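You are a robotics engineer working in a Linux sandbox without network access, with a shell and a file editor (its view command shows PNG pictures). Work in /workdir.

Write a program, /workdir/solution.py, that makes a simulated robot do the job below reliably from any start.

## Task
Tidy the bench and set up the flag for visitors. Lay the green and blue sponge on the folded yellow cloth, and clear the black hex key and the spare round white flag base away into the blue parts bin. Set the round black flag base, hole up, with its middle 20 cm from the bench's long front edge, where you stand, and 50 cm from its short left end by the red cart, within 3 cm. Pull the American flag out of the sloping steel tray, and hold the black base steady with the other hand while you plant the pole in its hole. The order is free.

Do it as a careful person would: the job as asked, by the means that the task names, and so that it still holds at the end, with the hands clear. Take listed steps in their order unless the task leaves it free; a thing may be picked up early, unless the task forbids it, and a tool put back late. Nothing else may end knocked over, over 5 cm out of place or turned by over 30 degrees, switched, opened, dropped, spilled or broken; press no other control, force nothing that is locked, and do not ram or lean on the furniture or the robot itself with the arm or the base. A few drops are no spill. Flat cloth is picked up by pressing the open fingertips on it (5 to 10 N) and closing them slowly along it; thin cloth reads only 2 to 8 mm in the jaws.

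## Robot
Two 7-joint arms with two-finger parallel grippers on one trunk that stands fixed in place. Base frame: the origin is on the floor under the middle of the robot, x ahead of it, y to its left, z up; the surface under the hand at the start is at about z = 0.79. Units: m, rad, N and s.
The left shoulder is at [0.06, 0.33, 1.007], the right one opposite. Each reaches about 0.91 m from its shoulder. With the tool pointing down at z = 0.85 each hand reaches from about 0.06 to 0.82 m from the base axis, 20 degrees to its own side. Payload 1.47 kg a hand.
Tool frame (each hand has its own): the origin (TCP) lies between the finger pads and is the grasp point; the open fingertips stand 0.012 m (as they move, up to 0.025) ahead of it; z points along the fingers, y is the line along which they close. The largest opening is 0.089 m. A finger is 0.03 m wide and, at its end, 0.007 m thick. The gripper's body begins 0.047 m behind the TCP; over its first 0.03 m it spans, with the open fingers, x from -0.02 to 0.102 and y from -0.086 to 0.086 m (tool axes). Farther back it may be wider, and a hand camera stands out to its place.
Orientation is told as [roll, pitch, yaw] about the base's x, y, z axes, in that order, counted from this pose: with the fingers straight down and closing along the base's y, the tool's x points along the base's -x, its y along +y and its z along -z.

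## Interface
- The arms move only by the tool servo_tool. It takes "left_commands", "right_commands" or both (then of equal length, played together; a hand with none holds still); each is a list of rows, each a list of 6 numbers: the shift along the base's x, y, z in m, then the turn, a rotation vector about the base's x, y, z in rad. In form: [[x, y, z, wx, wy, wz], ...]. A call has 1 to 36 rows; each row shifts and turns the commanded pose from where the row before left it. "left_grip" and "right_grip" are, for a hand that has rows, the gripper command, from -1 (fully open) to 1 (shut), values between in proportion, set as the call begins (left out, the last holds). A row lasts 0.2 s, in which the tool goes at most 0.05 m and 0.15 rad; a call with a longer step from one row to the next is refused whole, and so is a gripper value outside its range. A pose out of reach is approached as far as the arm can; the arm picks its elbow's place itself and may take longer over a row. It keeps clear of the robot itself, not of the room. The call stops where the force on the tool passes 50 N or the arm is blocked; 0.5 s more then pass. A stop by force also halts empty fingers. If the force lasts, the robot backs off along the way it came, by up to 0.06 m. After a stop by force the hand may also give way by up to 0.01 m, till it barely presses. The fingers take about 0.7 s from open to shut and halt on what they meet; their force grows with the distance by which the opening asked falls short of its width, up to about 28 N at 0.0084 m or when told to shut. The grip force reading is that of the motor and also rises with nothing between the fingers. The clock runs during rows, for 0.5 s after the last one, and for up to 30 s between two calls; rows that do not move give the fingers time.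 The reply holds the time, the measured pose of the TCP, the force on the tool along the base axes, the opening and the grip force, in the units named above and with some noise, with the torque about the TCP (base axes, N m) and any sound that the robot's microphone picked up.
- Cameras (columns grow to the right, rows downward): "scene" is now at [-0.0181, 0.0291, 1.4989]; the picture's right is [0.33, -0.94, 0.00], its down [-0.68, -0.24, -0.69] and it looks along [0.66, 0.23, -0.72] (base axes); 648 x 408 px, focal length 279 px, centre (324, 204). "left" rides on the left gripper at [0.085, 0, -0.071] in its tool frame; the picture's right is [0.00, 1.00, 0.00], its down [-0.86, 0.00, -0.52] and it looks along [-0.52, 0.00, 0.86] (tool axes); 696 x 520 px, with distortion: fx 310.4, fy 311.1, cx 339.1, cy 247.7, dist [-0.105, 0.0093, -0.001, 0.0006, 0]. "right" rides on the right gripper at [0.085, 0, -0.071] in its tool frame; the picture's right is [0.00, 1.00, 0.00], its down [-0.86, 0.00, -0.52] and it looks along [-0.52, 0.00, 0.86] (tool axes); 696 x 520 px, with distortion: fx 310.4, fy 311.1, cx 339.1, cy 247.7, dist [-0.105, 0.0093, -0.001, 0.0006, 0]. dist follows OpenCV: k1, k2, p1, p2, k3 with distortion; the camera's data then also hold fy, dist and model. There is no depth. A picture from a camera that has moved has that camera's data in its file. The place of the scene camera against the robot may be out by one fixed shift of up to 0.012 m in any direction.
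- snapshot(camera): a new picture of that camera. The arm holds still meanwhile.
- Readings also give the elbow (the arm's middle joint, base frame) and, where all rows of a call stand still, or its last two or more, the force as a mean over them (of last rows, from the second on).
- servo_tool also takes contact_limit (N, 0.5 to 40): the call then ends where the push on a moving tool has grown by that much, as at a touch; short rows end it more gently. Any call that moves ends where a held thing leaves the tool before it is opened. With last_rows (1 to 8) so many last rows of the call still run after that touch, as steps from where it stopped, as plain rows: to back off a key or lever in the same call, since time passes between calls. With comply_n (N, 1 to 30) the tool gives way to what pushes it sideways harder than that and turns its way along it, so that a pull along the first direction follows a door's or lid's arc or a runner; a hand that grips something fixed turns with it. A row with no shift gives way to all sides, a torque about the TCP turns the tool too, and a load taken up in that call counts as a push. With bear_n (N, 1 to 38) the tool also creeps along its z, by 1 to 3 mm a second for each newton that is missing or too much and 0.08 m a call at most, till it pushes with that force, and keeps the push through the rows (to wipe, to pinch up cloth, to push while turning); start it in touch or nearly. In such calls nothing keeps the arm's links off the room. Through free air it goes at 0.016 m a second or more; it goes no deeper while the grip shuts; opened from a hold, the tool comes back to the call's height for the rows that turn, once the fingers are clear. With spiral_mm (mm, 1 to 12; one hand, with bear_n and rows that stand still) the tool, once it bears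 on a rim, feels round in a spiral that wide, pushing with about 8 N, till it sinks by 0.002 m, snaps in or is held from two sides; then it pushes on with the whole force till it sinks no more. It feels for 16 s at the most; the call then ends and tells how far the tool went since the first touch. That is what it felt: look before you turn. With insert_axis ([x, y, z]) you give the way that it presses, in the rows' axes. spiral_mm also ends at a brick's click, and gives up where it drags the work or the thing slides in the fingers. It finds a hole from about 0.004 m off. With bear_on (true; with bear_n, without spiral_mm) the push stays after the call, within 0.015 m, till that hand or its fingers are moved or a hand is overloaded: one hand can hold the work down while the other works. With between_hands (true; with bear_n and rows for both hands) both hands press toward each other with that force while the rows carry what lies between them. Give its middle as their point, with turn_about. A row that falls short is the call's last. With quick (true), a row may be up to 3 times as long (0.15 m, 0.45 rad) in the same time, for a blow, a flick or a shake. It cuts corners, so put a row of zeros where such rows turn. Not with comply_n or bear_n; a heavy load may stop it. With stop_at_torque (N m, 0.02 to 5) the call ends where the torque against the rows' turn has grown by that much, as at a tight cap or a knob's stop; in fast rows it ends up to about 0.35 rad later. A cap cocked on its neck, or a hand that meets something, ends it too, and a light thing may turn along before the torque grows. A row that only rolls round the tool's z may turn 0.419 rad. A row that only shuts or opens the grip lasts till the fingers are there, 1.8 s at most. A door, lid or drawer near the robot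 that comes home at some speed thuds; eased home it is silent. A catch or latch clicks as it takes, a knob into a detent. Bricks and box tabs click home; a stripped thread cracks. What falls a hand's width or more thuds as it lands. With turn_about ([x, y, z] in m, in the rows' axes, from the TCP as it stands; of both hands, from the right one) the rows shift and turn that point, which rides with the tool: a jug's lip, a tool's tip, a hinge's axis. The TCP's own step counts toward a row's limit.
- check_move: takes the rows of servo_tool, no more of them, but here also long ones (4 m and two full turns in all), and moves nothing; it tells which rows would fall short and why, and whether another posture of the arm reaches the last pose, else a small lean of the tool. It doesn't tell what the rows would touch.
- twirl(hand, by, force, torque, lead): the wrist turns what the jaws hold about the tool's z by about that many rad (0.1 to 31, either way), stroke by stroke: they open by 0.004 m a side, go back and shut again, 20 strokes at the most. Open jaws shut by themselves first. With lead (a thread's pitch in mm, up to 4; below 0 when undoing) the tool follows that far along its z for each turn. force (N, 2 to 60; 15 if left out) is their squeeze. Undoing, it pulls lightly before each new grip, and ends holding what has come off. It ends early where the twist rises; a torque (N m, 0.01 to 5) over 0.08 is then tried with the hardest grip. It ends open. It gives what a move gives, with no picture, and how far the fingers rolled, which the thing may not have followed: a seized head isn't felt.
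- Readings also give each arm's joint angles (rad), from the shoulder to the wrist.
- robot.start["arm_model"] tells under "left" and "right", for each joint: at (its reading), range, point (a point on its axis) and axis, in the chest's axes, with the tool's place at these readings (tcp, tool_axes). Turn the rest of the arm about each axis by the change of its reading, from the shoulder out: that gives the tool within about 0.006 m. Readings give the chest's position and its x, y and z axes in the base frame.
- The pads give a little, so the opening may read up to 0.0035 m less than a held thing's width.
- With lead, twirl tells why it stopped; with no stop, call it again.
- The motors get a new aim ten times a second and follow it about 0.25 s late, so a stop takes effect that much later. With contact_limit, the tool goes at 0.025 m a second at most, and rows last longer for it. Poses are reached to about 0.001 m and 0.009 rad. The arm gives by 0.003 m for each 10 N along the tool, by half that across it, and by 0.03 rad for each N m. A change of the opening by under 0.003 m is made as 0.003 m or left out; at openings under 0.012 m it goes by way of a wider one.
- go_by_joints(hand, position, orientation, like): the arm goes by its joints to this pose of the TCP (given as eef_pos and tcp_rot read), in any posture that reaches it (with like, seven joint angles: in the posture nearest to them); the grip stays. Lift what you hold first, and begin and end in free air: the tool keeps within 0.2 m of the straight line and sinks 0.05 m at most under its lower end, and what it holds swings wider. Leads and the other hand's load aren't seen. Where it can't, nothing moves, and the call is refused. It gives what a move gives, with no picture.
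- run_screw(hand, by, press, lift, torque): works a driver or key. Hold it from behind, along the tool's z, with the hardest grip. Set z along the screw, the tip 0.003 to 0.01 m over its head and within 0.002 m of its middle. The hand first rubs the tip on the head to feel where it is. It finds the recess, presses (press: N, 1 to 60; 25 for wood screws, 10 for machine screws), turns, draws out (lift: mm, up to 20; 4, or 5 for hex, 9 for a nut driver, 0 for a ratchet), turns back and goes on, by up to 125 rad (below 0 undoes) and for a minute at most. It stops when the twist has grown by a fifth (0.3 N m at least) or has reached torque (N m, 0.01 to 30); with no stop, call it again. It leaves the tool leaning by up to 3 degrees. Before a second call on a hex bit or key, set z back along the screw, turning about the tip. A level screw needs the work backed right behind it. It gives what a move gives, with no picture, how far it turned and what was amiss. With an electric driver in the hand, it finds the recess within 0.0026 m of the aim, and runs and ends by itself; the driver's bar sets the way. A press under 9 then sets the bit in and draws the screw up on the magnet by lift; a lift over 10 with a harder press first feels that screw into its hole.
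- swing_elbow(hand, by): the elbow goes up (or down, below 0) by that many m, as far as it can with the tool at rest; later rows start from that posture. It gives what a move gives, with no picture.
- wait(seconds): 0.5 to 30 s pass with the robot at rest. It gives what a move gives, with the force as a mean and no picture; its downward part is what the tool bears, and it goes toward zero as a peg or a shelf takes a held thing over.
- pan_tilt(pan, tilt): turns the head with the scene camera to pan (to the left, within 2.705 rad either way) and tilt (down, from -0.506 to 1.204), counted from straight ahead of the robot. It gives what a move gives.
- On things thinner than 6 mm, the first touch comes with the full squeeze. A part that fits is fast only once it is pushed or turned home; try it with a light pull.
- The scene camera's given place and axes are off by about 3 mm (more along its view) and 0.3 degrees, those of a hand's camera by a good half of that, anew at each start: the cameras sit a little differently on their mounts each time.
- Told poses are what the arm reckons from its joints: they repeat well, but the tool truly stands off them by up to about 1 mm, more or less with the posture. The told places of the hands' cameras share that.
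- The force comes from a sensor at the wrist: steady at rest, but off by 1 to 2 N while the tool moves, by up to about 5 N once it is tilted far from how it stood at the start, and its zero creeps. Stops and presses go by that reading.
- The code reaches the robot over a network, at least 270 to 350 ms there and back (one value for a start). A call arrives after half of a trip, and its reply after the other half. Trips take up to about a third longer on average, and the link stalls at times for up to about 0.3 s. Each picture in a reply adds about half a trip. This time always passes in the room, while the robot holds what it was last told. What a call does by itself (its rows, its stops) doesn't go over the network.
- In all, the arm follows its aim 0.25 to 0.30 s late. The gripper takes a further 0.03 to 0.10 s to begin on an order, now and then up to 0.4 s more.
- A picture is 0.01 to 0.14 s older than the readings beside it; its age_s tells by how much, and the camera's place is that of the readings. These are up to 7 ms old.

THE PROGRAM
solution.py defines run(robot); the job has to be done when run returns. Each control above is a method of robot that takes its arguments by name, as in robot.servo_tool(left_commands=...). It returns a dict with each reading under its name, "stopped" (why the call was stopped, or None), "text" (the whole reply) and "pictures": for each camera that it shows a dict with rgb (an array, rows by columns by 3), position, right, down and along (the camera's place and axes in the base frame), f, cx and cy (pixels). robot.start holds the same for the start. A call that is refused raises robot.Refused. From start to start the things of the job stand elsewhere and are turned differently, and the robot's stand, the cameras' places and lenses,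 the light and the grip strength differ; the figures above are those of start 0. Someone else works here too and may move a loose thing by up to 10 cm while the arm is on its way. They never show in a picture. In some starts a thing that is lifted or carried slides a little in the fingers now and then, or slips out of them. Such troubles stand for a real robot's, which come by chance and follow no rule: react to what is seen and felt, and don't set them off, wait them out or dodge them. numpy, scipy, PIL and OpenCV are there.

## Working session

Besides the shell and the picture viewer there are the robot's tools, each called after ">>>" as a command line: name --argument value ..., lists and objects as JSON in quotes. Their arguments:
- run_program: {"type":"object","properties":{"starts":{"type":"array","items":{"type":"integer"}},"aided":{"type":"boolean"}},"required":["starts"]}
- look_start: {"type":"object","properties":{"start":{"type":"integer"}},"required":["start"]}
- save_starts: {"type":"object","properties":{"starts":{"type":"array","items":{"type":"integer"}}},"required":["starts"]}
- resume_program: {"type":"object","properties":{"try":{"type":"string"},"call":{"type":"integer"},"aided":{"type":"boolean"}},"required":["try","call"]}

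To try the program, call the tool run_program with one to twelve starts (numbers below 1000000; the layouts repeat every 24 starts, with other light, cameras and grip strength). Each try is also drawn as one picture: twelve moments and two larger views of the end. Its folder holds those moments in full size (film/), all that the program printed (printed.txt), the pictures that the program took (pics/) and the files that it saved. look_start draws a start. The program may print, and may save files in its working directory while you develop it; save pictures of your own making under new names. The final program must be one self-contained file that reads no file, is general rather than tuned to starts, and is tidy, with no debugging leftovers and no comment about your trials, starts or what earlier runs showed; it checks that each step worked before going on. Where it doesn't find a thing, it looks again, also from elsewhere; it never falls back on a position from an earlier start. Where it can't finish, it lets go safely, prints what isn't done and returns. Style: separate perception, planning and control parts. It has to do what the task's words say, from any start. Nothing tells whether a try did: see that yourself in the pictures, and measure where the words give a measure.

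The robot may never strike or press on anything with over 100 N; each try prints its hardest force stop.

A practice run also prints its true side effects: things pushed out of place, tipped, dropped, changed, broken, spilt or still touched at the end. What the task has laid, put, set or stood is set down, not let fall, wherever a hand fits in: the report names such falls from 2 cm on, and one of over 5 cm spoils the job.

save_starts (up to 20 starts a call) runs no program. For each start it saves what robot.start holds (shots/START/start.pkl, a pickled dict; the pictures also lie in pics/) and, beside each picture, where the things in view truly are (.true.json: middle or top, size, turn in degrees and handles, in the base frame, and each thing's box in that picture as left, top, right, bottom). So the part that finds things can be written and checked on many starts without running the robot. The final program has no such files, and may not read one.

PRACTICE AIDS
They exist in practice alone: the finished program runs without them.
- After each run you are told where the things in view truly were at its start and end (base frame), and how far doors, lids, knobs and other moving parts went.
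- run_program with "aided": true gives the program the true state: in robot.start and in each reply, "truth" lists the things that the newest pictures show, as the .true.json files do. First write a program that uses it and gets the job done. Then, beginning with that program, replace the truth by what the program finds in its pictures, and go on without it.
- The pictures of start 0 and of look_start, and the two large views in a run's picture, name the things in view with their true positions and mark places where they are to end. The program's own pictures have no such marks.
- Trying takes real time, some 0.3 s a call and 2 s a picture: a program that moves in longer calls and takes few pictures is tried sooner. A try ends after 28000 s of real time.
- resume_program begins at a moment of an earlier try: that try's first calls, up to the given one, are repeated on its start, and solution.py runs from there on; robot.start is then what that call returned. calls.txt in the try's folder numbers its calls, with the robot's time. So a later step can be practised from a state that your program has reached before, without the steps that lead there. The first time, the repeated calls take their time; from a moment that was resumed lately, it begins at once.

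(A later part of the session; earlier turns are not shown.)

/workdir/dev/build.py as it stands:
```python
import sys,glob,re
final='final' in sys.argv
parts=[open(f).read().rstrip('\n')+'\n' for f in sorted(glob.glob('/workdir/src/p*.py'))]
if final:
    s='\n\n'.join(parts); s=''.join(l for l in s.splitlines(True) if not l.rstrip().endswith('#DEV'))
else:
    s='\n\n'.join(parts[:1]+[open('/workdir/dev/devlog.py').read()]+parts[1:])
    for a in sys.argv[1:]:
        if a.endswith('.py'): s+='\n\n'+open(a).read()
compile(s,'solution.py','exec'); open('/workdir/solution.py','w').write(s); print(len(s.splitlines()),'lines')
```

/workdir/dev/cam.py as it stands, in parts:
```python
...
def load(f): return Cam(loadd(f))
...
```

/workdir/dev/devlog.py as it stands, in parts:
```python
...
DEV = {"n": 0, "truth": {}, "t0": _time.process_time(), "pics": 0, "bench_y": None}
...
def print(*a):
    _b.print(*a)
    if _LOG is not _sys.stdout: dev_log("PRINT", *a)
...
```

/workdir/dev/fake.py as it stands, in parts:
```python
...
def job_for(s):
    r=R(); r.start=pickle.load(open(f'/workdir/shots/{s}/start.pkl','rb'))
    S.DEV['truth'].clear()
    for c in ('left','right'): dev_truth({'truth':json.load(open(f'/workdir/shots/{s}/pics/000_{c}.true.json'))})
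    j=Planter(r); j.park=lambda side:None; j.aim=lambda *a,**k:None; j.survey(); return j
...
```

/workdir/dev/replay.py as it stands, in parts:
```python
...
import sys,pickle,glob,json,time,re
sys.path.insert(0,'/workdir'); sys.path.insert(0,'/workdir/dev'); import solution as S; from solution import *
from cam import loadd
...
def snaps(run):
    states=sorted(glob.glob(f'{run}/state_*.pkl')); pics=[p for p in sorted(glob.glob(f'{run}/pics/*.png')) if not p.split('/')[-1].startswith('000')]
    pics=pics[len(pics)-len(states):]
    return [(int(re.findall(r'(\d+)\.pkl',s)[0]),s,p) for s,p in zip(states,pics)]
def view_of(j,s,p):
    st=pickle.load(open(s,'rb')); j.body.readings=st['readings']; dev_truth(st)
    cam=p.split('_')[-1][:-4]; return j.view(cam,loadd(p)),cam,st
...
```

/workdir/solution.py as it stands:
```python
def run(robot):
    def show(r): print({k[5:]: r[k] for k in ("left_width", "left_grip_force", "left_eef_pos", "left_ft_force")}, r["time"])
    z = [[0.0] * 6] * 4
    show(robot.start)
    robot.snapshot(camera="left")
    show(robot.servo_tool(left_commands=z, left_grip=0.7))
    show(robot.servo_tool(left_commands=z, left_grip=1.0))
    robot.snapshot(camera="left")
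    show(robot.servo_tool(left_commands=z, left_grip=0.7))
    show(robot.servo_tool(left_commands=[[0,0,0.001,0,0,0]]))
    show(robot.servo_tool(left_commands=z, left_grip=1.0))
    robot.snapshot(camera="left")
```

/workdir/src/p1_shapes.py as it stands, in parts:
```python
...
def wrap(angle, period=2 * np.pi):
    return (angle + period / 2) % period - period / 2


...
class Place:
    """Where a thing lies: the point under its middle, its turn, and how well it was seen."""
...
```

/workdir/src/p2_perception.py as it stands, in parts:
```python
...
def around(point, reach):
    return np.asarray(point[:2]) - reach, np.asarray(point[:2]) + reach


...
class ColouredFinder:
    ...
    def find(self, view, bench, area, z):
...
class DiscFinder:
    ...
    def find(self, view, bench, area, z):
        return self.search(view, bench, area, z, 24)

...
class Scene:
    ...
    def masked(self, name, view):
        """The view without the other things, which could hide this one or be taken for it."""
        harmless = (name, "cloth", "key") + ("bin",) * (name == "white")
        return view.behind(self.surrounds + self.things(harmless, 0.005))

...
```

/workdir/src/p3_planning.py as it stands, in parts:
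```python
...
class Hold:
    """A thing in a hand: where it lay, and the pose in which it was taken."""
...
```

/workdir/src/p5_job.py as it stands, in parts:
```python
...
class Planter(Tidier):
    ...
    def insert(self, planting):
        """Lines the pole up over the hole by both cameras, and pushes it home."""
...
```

```bash
cd /workdir; python3 dev/build.py; cat > dev/t_hover.py <<'EOF'
# bin / cloth fits from the views taken with a load over them
import sys; sys.path.insert(0,'/workdir/dev')
from replay import *
for run in sys.argv[1:]:
    j=job_for(int(run.rstrip('/').split('start')[-1])%24)
    for n,s,p in snaps(run):
        st=pickle.load(open(s,'rb')); cam=p.split('_')[-1][:-4]; h=st['holds'].get(cam)
        if not h or 'name' not in h or HOMES.get(h['name']) is None: continue
        j.body.holds={'left':None,'right':None}; j.body.holds[cam]=Hold(h['name'],Place(**h['place']),h['point'],h['axes'])
        home=HOMES[h['name']]; S.DEV['n']=n
        v,cam,st=view_of(j,s,p); k=j.scene.places.get(home); saved=dict(j.scene.places); j.scene.places={home:k}
        t=S.DEV['truth'][home]; c=np.array(t['centre'][:2])
        f=FINDERS[home].find(j.scene.masked(home,v),j.scene.bench,around(k.point,.17),BENCH_Z); j.scene.places=saved
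        per=90 if home=='cloth' else 180
        ye=lambda p: round(float(wrap(np.degrees(p.yaw)-t['yaw']-90,per)),1)
        print('RES',run[-7:],n,h['name'],'start err',((k.point[:2]-c)*1e3).round(1),ye(k),round(k.quality,2),'hover',f and (((f.point[:2]-c)*1e3).round(1),ye(f),round(float(f.quality),2),'flip' if abs(wrap(f.yaw-k.yaw))>2 and home=='bin' else ''))
EOF
ls -d runs/038_* runs/032_* | xargs -P 8 -n 3 python3 dev/t_hover.py 2>&1 | grep -E "RES|Error" | sed 's/array//' | sort -k4,4 -k2,2; nproc
```

```text
2543 lines
RES start27 52 key start err [-3.  -1.4] -0.4 0.98 hover (([3.3, 1.2]), -0.4, 0.96, '')
RES start31 35 key start err [ 4.2 -0.5] 0.6 0.96 hover (([-3.,  6.]), -0.6, 0.97, '')
RES start33 36 key start err [2.5 1.5] -0.0 0.94 hover (([-3.4, -2.7]), -0.1, 0.9, 'flip')
RES start34 33 key start err [ 2.2 -2.1] -0.4 0.93 hover (([-1.1, -1.3]), -0.9, 0.94, '')
RES start48 34 key start err [-0.5 -1.1] -0.0 0.94 hover (([-2. , -5.9]), -0.3, 0.88, '')
RES start49 34 key start err [-0.1 -3.2] 0.1 0.97 hover (([-6.8,  1.4]), 0.5, 0.83, '')
RES start50 51 key start err [-1.6  1.1] 0.6 0.95 hover (([-3.2, -1.9]), 0.6, 0.86, '')
RES start51 35 key start err [-3.  -1.4] -0.4 0.98 hover (([-6.3,  1.1]), -1.1, 0.91, '')
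RES start52 76 key start err [ 7. -3.] 0.7 0.94 hover (([-7.2,  3. ]), -1.6, 0.73, '')
RES start53 43 key start err [ 3.7 -0.5] 0.2 0.94 hover (([12.7, 10.1]), 19.4, 0.8, '')
RES start56 54 key start err [ 0. -0.] 0.0 0.95 hover (([ -1.2, -10.2]), -0.3, 0.95, 'flip')
RES start58 33 key start err [ 2.2 -2.1] -0.4 0.93 hover (([ 0. , -7.5]), -0.2, 0.9, '')
RES start72 34 key start err [-0.5 -1.1] -0.0 0.94 hover (([-1.9, -6.1]), -0.1, 0.87, '')
RES start73 34 key start err [-0.1 -3.2] 0.1 0.97 hover (([-4.7,  0.2]), 0.5, 0.88, '')
RES start74 56 key start err [-1.6  1.1] 0.6 0.95 hover (([-3.,  0.]), -0.2, 0.88, '')
RES start75 34 key start err [-3.  -1.4] -0.4 0.98 hover (([-5.4,  0.6]), -0.4, 0.92, '')
RES start76 34 key start err [ 7. -3.] 0.7 0.94 hover (([11.9, 10.9]), -22.2, 0.72, '')
RES start77 41 key start err [ 3.7 -0.5] 0.2 0.94 hover (([-2.1, -3.8]), -1.9, 0.92, '')
RES start78 32 key start err [-1.9  1.3] 0.0 0.95 hover (([-36.2,  -6. ]), -88.9, 0.45, '')
RES start79 35 key start err [ 4.2 -0.5] 0.6 0.96 hover (([0.3, 5.9]), -2.6, 0.94, '')
RES start81 35 key start err [2.5 1.5] -0.0 0.94 hover (([-4.3, -1.2]), -0.4, 0.92, '')
RES start82 51 key start err [ 2.2 -2.1] -0.4 0.93 hover (([1.7, 3.7]), -0.5, 0.87, '')
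RES start83 62 key start err [-2.5  2.8] -0.4 0.96 hover (([ 1.6, -1.9]), 0.7, 0.86, '')
RES start27 14 sponge start err [-6.9 -3.5] 1.1 0.95 hover (([-0.6,  2.2]), 0.8, 0.82, '')
RES start31 15 sponge start err [2.  0.1] -0.2 0.96 hover (([3.2, 0.4]), 0.9, 0.5, '')
RES start33 14 sponge start err [ 3.1 -1.5] -1.2 0.96 hover (([ 3.6, -3.2]), -2.8, 0.43, '')
RES start34 14 sponge start err [ 1.4 -3.8] 2.0 0.94 hover (([ 3.1, -4.7]), 0.2, 0.79, '')
RES start48 14 sponge start err [-1.6 -6.5] 0.1 0.95 hover (([ 5.6, -5.4]), -0.9, 0.88, '')
RES start49 14 sponge start err [ 3.  -5.2] 0.4 0.94 hover (([-0.8,  2.1]), 4.5, 0.88, '')
RES start50 15 sponge start err [ 2.9 -7.4] -0.9 0.94 hover (([ 1.4, -4.4]), 0.9, 0.87, '')
RES start51 14 sponge start err [-6.9 -3.5] 1.1 0.95 hover (([-0.8,  0.7]), -0.0, 0.87, '')
RES start52 19 sponge start err [ 2.6 -1.5] 1.3 0.91 hover (([1.7, 2.7]), -0.6, 0.46, '')
RES start53 23 sponge start err [ 3.4 -6.1] -0.5 0.94 hover (([ 5.4, -3.7]), -0.6, 0.64, '')
RES start56 22 sponge start err [-0.8 -1.1] 1.4 0.95 hover (([-3.8,  0.6]), 5.3, 0.55, '')
RES start58 14 sponge start err [ 1.4 -3.8] 2.0 0.94 hover (([ 1.3, -0.2]), 2.3, 0.83, '')
RES start72 14 sponge start err [-1.6 -6.5] 0.1 0.95 hover (([ 3.7, -6.4]), -0.8, 0.87, '')
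RES start73 14 sponge start err [ 3.  -5.2] 0.4 0.94 hover (([-2. , -0.3]), 3.2, 0.84, '')
RES start74 22 sponge start err [ 2.9 -7.4] -0.9 0.94 hover (([ 4.5, -5.9]), -0.3, 0.86, '')
RES start75 14 sponge start err [-6.9 -3.5] 1.1 0.95 hover (([-0.5, -1.2]), 4.8, 0.57, '')
RES start76 15 sponge start err [ 2.6 -1.5] 1.3 0.91 hover (([5.7, 0.6]), 0.3, 0.5, '')
RES start77 21 sponge start err [ 3.4 -6.1] -0.5 0.94 hover (([ 2. , -3.8]), -0.5, 0.64, '')
RES start78 13 sponge start err [-3.2 -6.7] -0.1 0.96 hover (([1.6, 6.5]), 5.0, 0.57, '')
RES start79 15 sponge start err [2.  0.1] -0.2 0.96 hover (([ 4., -2.]), 3.5, 0.48, '')
RES start80 15 sponge start err [-0.8 -1.1] 1.4 0.95 hover (([-1.1, -1.3]), 5.1, 0.62, '')
RES start81 14 sponge start err [ 3.1 -1.5] -1.2 0.96 hover (([2.7, 0.7]), -1.2, 0.36, '')
RES start82 18 sponge start err [ 1.4 -3.8] 2.0 0.94 hover (([ 4. , -5.5]), 0.4, 0.82, '')
RES start83 15 sponge start err [-4.5  5.1] 1.8 0.93 hover (([5. , 2.8]), 3.3, 0.67, '')
RES start27 87 white start err [-3.  -1.4] -0.4 0.98 hover (([6.2, 4.1]), -1.3, 0.6, 'flip')
RES start31 71 white start err [ 4.2 -0.5] 0.6 0.96 hover (([-3. , -1.1]), 0.3, 0.71, '')
RES start33 74 white start err [2.5 1.5] -0.0 0.94 hover (([8.9, 9.7]), 2.1, 0.7, 'flip')
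RES start34 83 white start err [ 2.2 -2.1] -0.4 0.93 hover (([2.5, 1.6]), -0.4, 0.75, '')
RES start48 69 white start err [-0.5 -1.1] -0.0 0.94 hover (([-2.6,  0. ]), -0.1, 0.59, '')
RES start49 72 white start err [-0.1 -3.2] 0.1 0.97 hover (([-2. , -2.8]), -0.1, 0.74, '')
RES start50 99 white start err [-1.6  1.1] 0.6 0.95 hover (([-2.3,  4.5]), 0.8, 0.63, '')
RES start51 72 white start err [-3.  -1.4] -0.4 0.98 hover (([ 6.6, -5.9]), 0.5, 0.6, 'flip')
RES start52 111 white start err [ 7. -3.] 0.7 0.94 hover (([-2.6,  4.9]), 0.4, 0.55, '')
RES start53 78 white start err [ 3.7 -0.5] 0.2 0.94 hover (([-0.4,  0.4]), 0.1, 0.65, '')
RES start56 90 white start err [ 0. -0.] 0.0 0.95 hover (([-5.1, -1.9]), -0.4, 0.67, '')
RES start58 70 white start err [ 2.2 -2.1] -0.4 0.93 hover (([6.8, 2.4]), -0.9, 0.7, '')
RES start72 68 white start err [-0.5 -1.1] -0.0 0.94 hover (([-4.1, -1. ]), -0.1, 0.6, '')
RES start73 73 white start err [-0.1 -3.2] 0.1 0.97 hover (([ 0.3, -2.5]), 0.6, 0.73, '')
RES start74 91 white start err [-1.6  1.1] 0.6 0.95 hover (([ 0.2, -1.6]), 0.2, 0.71, '')
RES start75 85 white start err [-2.   8.6] -4.4 0.98 hover (([8.9, 3.2]), 0.4, 0.67, 'flip')
RES start76 69 white start err [ 7. -3.] 0.7 0.94 hover (([-0.3,  1.3]), 0.6, 0.64, '')
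RES start77 76 white start err [ 3.7 -0.5] 0.2 0.94 hover (([-2.5,  2.3]), 0.9, 0.61, '')
RES start78 67 white start err [-1.9  1.3] 0.0 0.95 hover (([ 1.2, -0.2]), 0.0, 0.57, '')
RES start79 88 white start err [ 4.2 -0.5] 0.6 0.96 hover (([-2.7, -2.8]), 0.0, 0.69, '')
RES start80 68 white start err [ 0. -0.] 0.0 0.95 hover (([-3.1,  0.1]), -0.4, 0.73, '')
RES start81 73 white start err [2.5 1.5] -0.0 0.94 hover (([9.5, 9.3]), 2.9, 0.63, 'flip')
RES start82 115 white start err [ 2.2 -2.1] -0.4 0.93 hover (([ 4.2, -1.3]), -0.2, 0.67, '')
RES start83 99 white start err [-2.5  2.8] -0.4 0.96 hover (([-2.4, -2.7]), -0.6, 0.84, '')
2
```

```bash
cd /workdir; awk -F'[][]' '$2+0>=98 && $2+0<=170' runs/038_start81/log.txt | grep -vE "route|snap|stripes|fallen fit|go_by r|servo l  p|limit': 2}" | sed -E 's/ t [0-9.]+ cpu [0-9]+//; s/STOP stopped in (row [0-9]+).*changed by as much.*/TOUCH \1/; s/ x \[[^]]*\] back \[[^]]*\]//' | cut -c1-170 | head -150; for s in 80 82; do grep -E "tap " runs/038_start$s/log.txt; done; grep -h "sponge low" -B2 -A7 runs/038_*/log.txt | grep -E "servo" | sed -E 's/.* w ([0-9.]+) .*/\1/' | uniq | tr '\n' ' '
```

```text
[ 98] seen black [ 0.4675 -0.0249  0.79  ] yaw 0 q 0.85 None err [2.5 0.1] tyaw -60.0 tilt 0
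[101] pole line rival 0.0003 0.0453 0.69 seen 0.066 off -0.0009 slope 0.008
[101] pole line rival 0.0 0.0408 0.62 seen 0.066 off -0.0024 slope -0.012
[101] tip 0.77 0.0 00000000000000000000000000000000000008887777777777777777777777777777777777
[101] pole held [ 0.4697 -0.0274  0.883 ] [0.0116 0.0043 0.9999] centre [ 0.4713 -0.0268  1.022 ] truth ([0.469, -0.025, 1.021], 1) [0.465, -0.025, 0.797]
[102]    servo r {'contact_limit': 4} p [ 0.4673 -0.0273  0.8375] w 0.0461 gf 0.0 F [ 0.3 -0.9  0.6]  
[103]    servo r {'right_grip': 1.0} p [ 0.4676 -0.0275  0.8375] w 0.0164 gf 28.0 F [ 0.2 -0.5  0.7]  
[106] base in sight 0.7916666666666666
[106] base line -0.001 peak 3.07
[106] base line -0.0009 peak 3.62
[106] base line 0.0001 peak 1.87
[106] base line 0.0001 peak 2.15
[106] seen black [ 0.4692 -0.0263  0.79  ] yaw 0 q 1.00 None err [ 2.2 -2.3] tyaw -62.0 tilt 0
[108]    servo l {'contact_limit': 3} p [ 0.4577 -0.0207  0.9398] w 0.0049 gf 25.8 F [-0.2  0.6  0.3]  
[110] pole line rival 0.0 0.0444 0.67 seen 0.066 off 0.0009 slope -0.021
[110] pole line rival 0.0 0.0275 0.68 seen 0.04 off 0.0001 slope -0.004
[110] pole held [ 0.4682 -0.0243  0.8332] [ 0.0126 -0.0283  0.9995] centre [ 0.4699 -0.0283  0.9722] truth ([0.467, -0.025, 0.971], 0) [0.467, -0.024, 0.797]
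[112] tap [-1.3599  3.6939  1.1267]
[115] tap [ 1.2401 -4.0061  1.1267]
[118] tap [0.7996 0.0125 1.0115]
[121] tap [-0.1607 -0.1723  0.9134]
[124] tap [-0.1599  0.0939  1.0267]
[127] tap [-0.4451  1.6108  0.9463]
[130] tap [-0.2599 -1.4061  1.1267]
[133] tap [0.0401 0.8939 0.9267]
[136] tap [-0.3409  0.0899  0.9144]
[139] tap [-0.1241  0.0732  1.1451]
[142] tap [ 0.4537 -1.1825  1.0267]
[145] tap [-0.7    -0.6304  1.0303]
[148] tap [-1.3     0.7696  1.1303]
[151] tap [1.3388 1.7514 1.0437]
[156] base in sight 0.7916666666666666
[156] base line -0.001 peak 3.19
[156] base line -0.0006 peak 3.58
[156] base line 0.0001 peak 1.92
[156] base line 0.0 peak 2.09
[156] seen black [ 0.4691 -0.026   0.79  ] yaw 0 q 1.00 None err [ 2.1 -2. ] tyaw -63.0 tilt 0
[158]    servo l {'contact_limit': 3} p [ 0.4584 -0.0193  0.9401] w 0.0049 gf 26.3 F [-0.1  0.8  0.5]  
[160] pole line rival 0.0 0.0442 0.67 seen 0.066 off -0.0006 slope 0.009
[160] pole line rival 0.0 0.0279 0.69 seen 0.04 off 0.0002 slope -0.002
[160] pole held [ 0.47   -0.0262  0.8337] [0.0016 0.0037 1.    ] centre [ 0.4702 -0.0257  0.9727] truth ([0.467, -0.023, 0.972], 1) [0.467, -0.024, 0.797]
[162] tap [-1.6866  3.56    0.95  ]
[165] tap [ 1.861  -4.0437  1.033 ]
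[168] tap [-0.4624  0.5561 -5.7446]
[169]    servo l {'contact_limit': 5} p [ 0.4574 -0.0195  0.9056] w 0.0049 gf 26.6 F [0.  0.7 1.1] TOUCH row 15
[169] depth 0.023852314951473885 True
[170]    servo l {'left_grip': 0.24} p [ 0.4574 -0.0195  0.9056] w 0.034 gf 0.1 F [0.  0.7 0.7]  
[119] tap [-0.8638  5.1515  1.0016]
[122] tap [ 1.5447 -4.3493  0.9758]
[125] tap [ 0.3425  0.8391 -0.1978]
[128] tap [0.5425 0.1391 0.8022]
[131] tap [-0.5529  0.5481 -5.6978]
[154] tap [-1.1417  3.9179  0.5439]
[157] tap [ 1.3907 -4.1042  0.4702]
[160] tap [ 0.639   0.6766 -0.9763]
[163] tap [ 0.11   -0.7634  0.2915]
[166] tap [ 0.3075  0.6783 -5.9102]
0.0357 0.0352 0.034 0.036 0.0359 0.0357 0.0352 0.0337 0.0349 0.0348 
```

```bash
cd /workdir; wc -l src/*; cat src/p4_control.py
```

```text
   236 src/p1_shapes.py
   717 src/p2_perception.py
   624 src/p3_planning.py
   125 src/p4_control.py
   770 src/p5_job.py
  2472 total
# ======================================================================================
# Control
# ======================================================================================

class Mishap(Exception):
    """A step did not end as it should."""


class Refusal(Mishap):
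    """The robot would not make a move."""


class Slip(Mishap):
    """A hand lost what it held."""


class Skew(Mishap):
    """The pole doesn't sit in the hand as it should."""


class Body:
    """The robot's controls, with its latest readings and what each hand holds."""

    def __init__(self, robot):
        self.robot, self.readings = robot, robot.start
        self.arms = {side: Arm(robot.start, side) for side in SIDES}
        self.holds = dict.fromkeys(SIDES)

    def call(self, control, **arguments):
        """Runs one of the robot's controls, and checks that what was held is still held."""
        try:
            reply = getattr(self.robot, control)(**arguments)
        except self.robot.Refused as refusal:
            dev_log("REFUSED", control, refusal)  #DEV
            raise Refusal(f"a move was refused ({refusal})") from refusal
        if "left_eef_pos" in reply:
            self.readings = reply
        dev_call(self, control, arguments, reply)  #DEV
        for side in SIDES:
            if self.holds[side] and not self.grips(side):
                self.holds[side] = None
                raise Slip(f"the {side} hand lost what it held")
        return reply

    def reading(self, side, name):
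        return np.array(self.readings[f"{side}_{name}"], float)

    def joints(self, side):
        return self.reading(side, "joint angles")

    def width(self, side):
        return float(self.reading(side, "width"))

    def grips(self, side):
        return self.width(side) > 0.0015 and self.reading(side, "grip_force") > 1.5

    def pose(self, side):
        axes = Rotation.from_euler("xyz", self.reading(side, "tcp_rot")).as_matrix() @ TOOL_DOWN
        return self.reading(side, "eef_pos"), axes

    def hand(self, side):
        hold = self.holds[side]
        return Hand(self.width(side), hold.spheres()) if hold else Hand(self.width(side))

    def spheres(self, side):
        return whole_arm(self.arms[side], self.hand(side), self.joints(side), *self.pose(side))

    def own_hand(self, camera):
        """Spheres of the hand on which a camera rides."""
        opening = self.width(camera)
        return carry(np.vstack([finger_spheres(opening), palm_spheres(opening)[:-2]]), *self.pose(camera))

    def in_the_way(self, camera):
        """Spheres of the robot that may hide things from a camera."""
        spheres = [self.own_hand(side) if side == camera else self.spheres(side) for side in SIDES]
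        return np.vstack(spheres) + (0, 0, 0, 0.003)

    def picture(self, camera):
        return self.call("snapshot", camera=camera)["pictures"][camera]

    def trace(self, side, points, axes, step, limit=None):
        """Moves the tool straight from pose to pose; with a limit, only till it touches. True if it got through."""
        poses, rows = [self.pose(side), *zip(points, axes)], []
        for (start, start_axes), (end, end_axes) in zip(poses, poses[1:]):
            shift, spin = end - start, turn_between(start_axes, end_axes)
            count = int(np.ceil(max(np.linalg.norm(shift) / step, np.linalg.norm(spin) / 0.07, 1)))
            rows += [(np.r_[shift, spin] / count).tolist()] * count
        guard = {} if limit is None else {"contact_limit": limit}
        return not any(self.call("servo_tool", **{f"{side}_commands": rows[i:i + 36]}, **guard)["stopped"]
                       for i in range(0, len(rows), 36))

    def glide(self, side, point, axes=None, step=0.03, limit=None):
        return self.trace(side, [point], [self.pose(side)[1] if axes is None else axes], step, limit)

    def shift(self, side, by, **how):
        return self.glide(side, self.pose(side)[0] + by, **how)

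    def grip(self, side, opening):
        """Drives the fingers toward an opening."""
        command = float(np.clip(1 - 2 * opening / FULL_OPENING, -1, 1))
        self.call("servo_tool", **{f"{side}_commands": [[0.0] * 6] * 4, f"{side}_grip": command})

    def let_go(self, side, opening):
        self.holds[side] = None
        self.grip(side, opening)

    def hop(self, side, joints):
        """Goes to a posture by the joints; where that is refused, in halves and at last by the tool.
        False if the arm reaches the pose in another posture."""
        (point,), (axes,) = self.arms[side].pose(joints)
        angles = Rotation.from_matrix(axes @ TOOL_DOWN).as_euler("xyz")
        try:
            arrived = not self.call("go_by_joints", hand=side, position=point.tolist(),
                                    orientation=angles.tolist(), like=joints.tolist())["stopped"]
        except Refusal:
            if np.abs(joints - self.joints(side)).max() > 0.3:
                return self.hop(side, (joints + self.joints(side)) / 2) and self.hop(side, joints)
            arrived = self.glide(side, point, axes, step=0.015)
        if not arrived:
            raise Mishap(f"the {side} arm was stopped on its way")
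        return np.abs(self.joints(side) - joints).max() < 0.5

    def follow(self, side, path):
        """Goes through the postures of a path. False as soon as the arm strays from them."""
        return all(self.hop(side, joints) for joints in split_path(self.arms[side], path))
```

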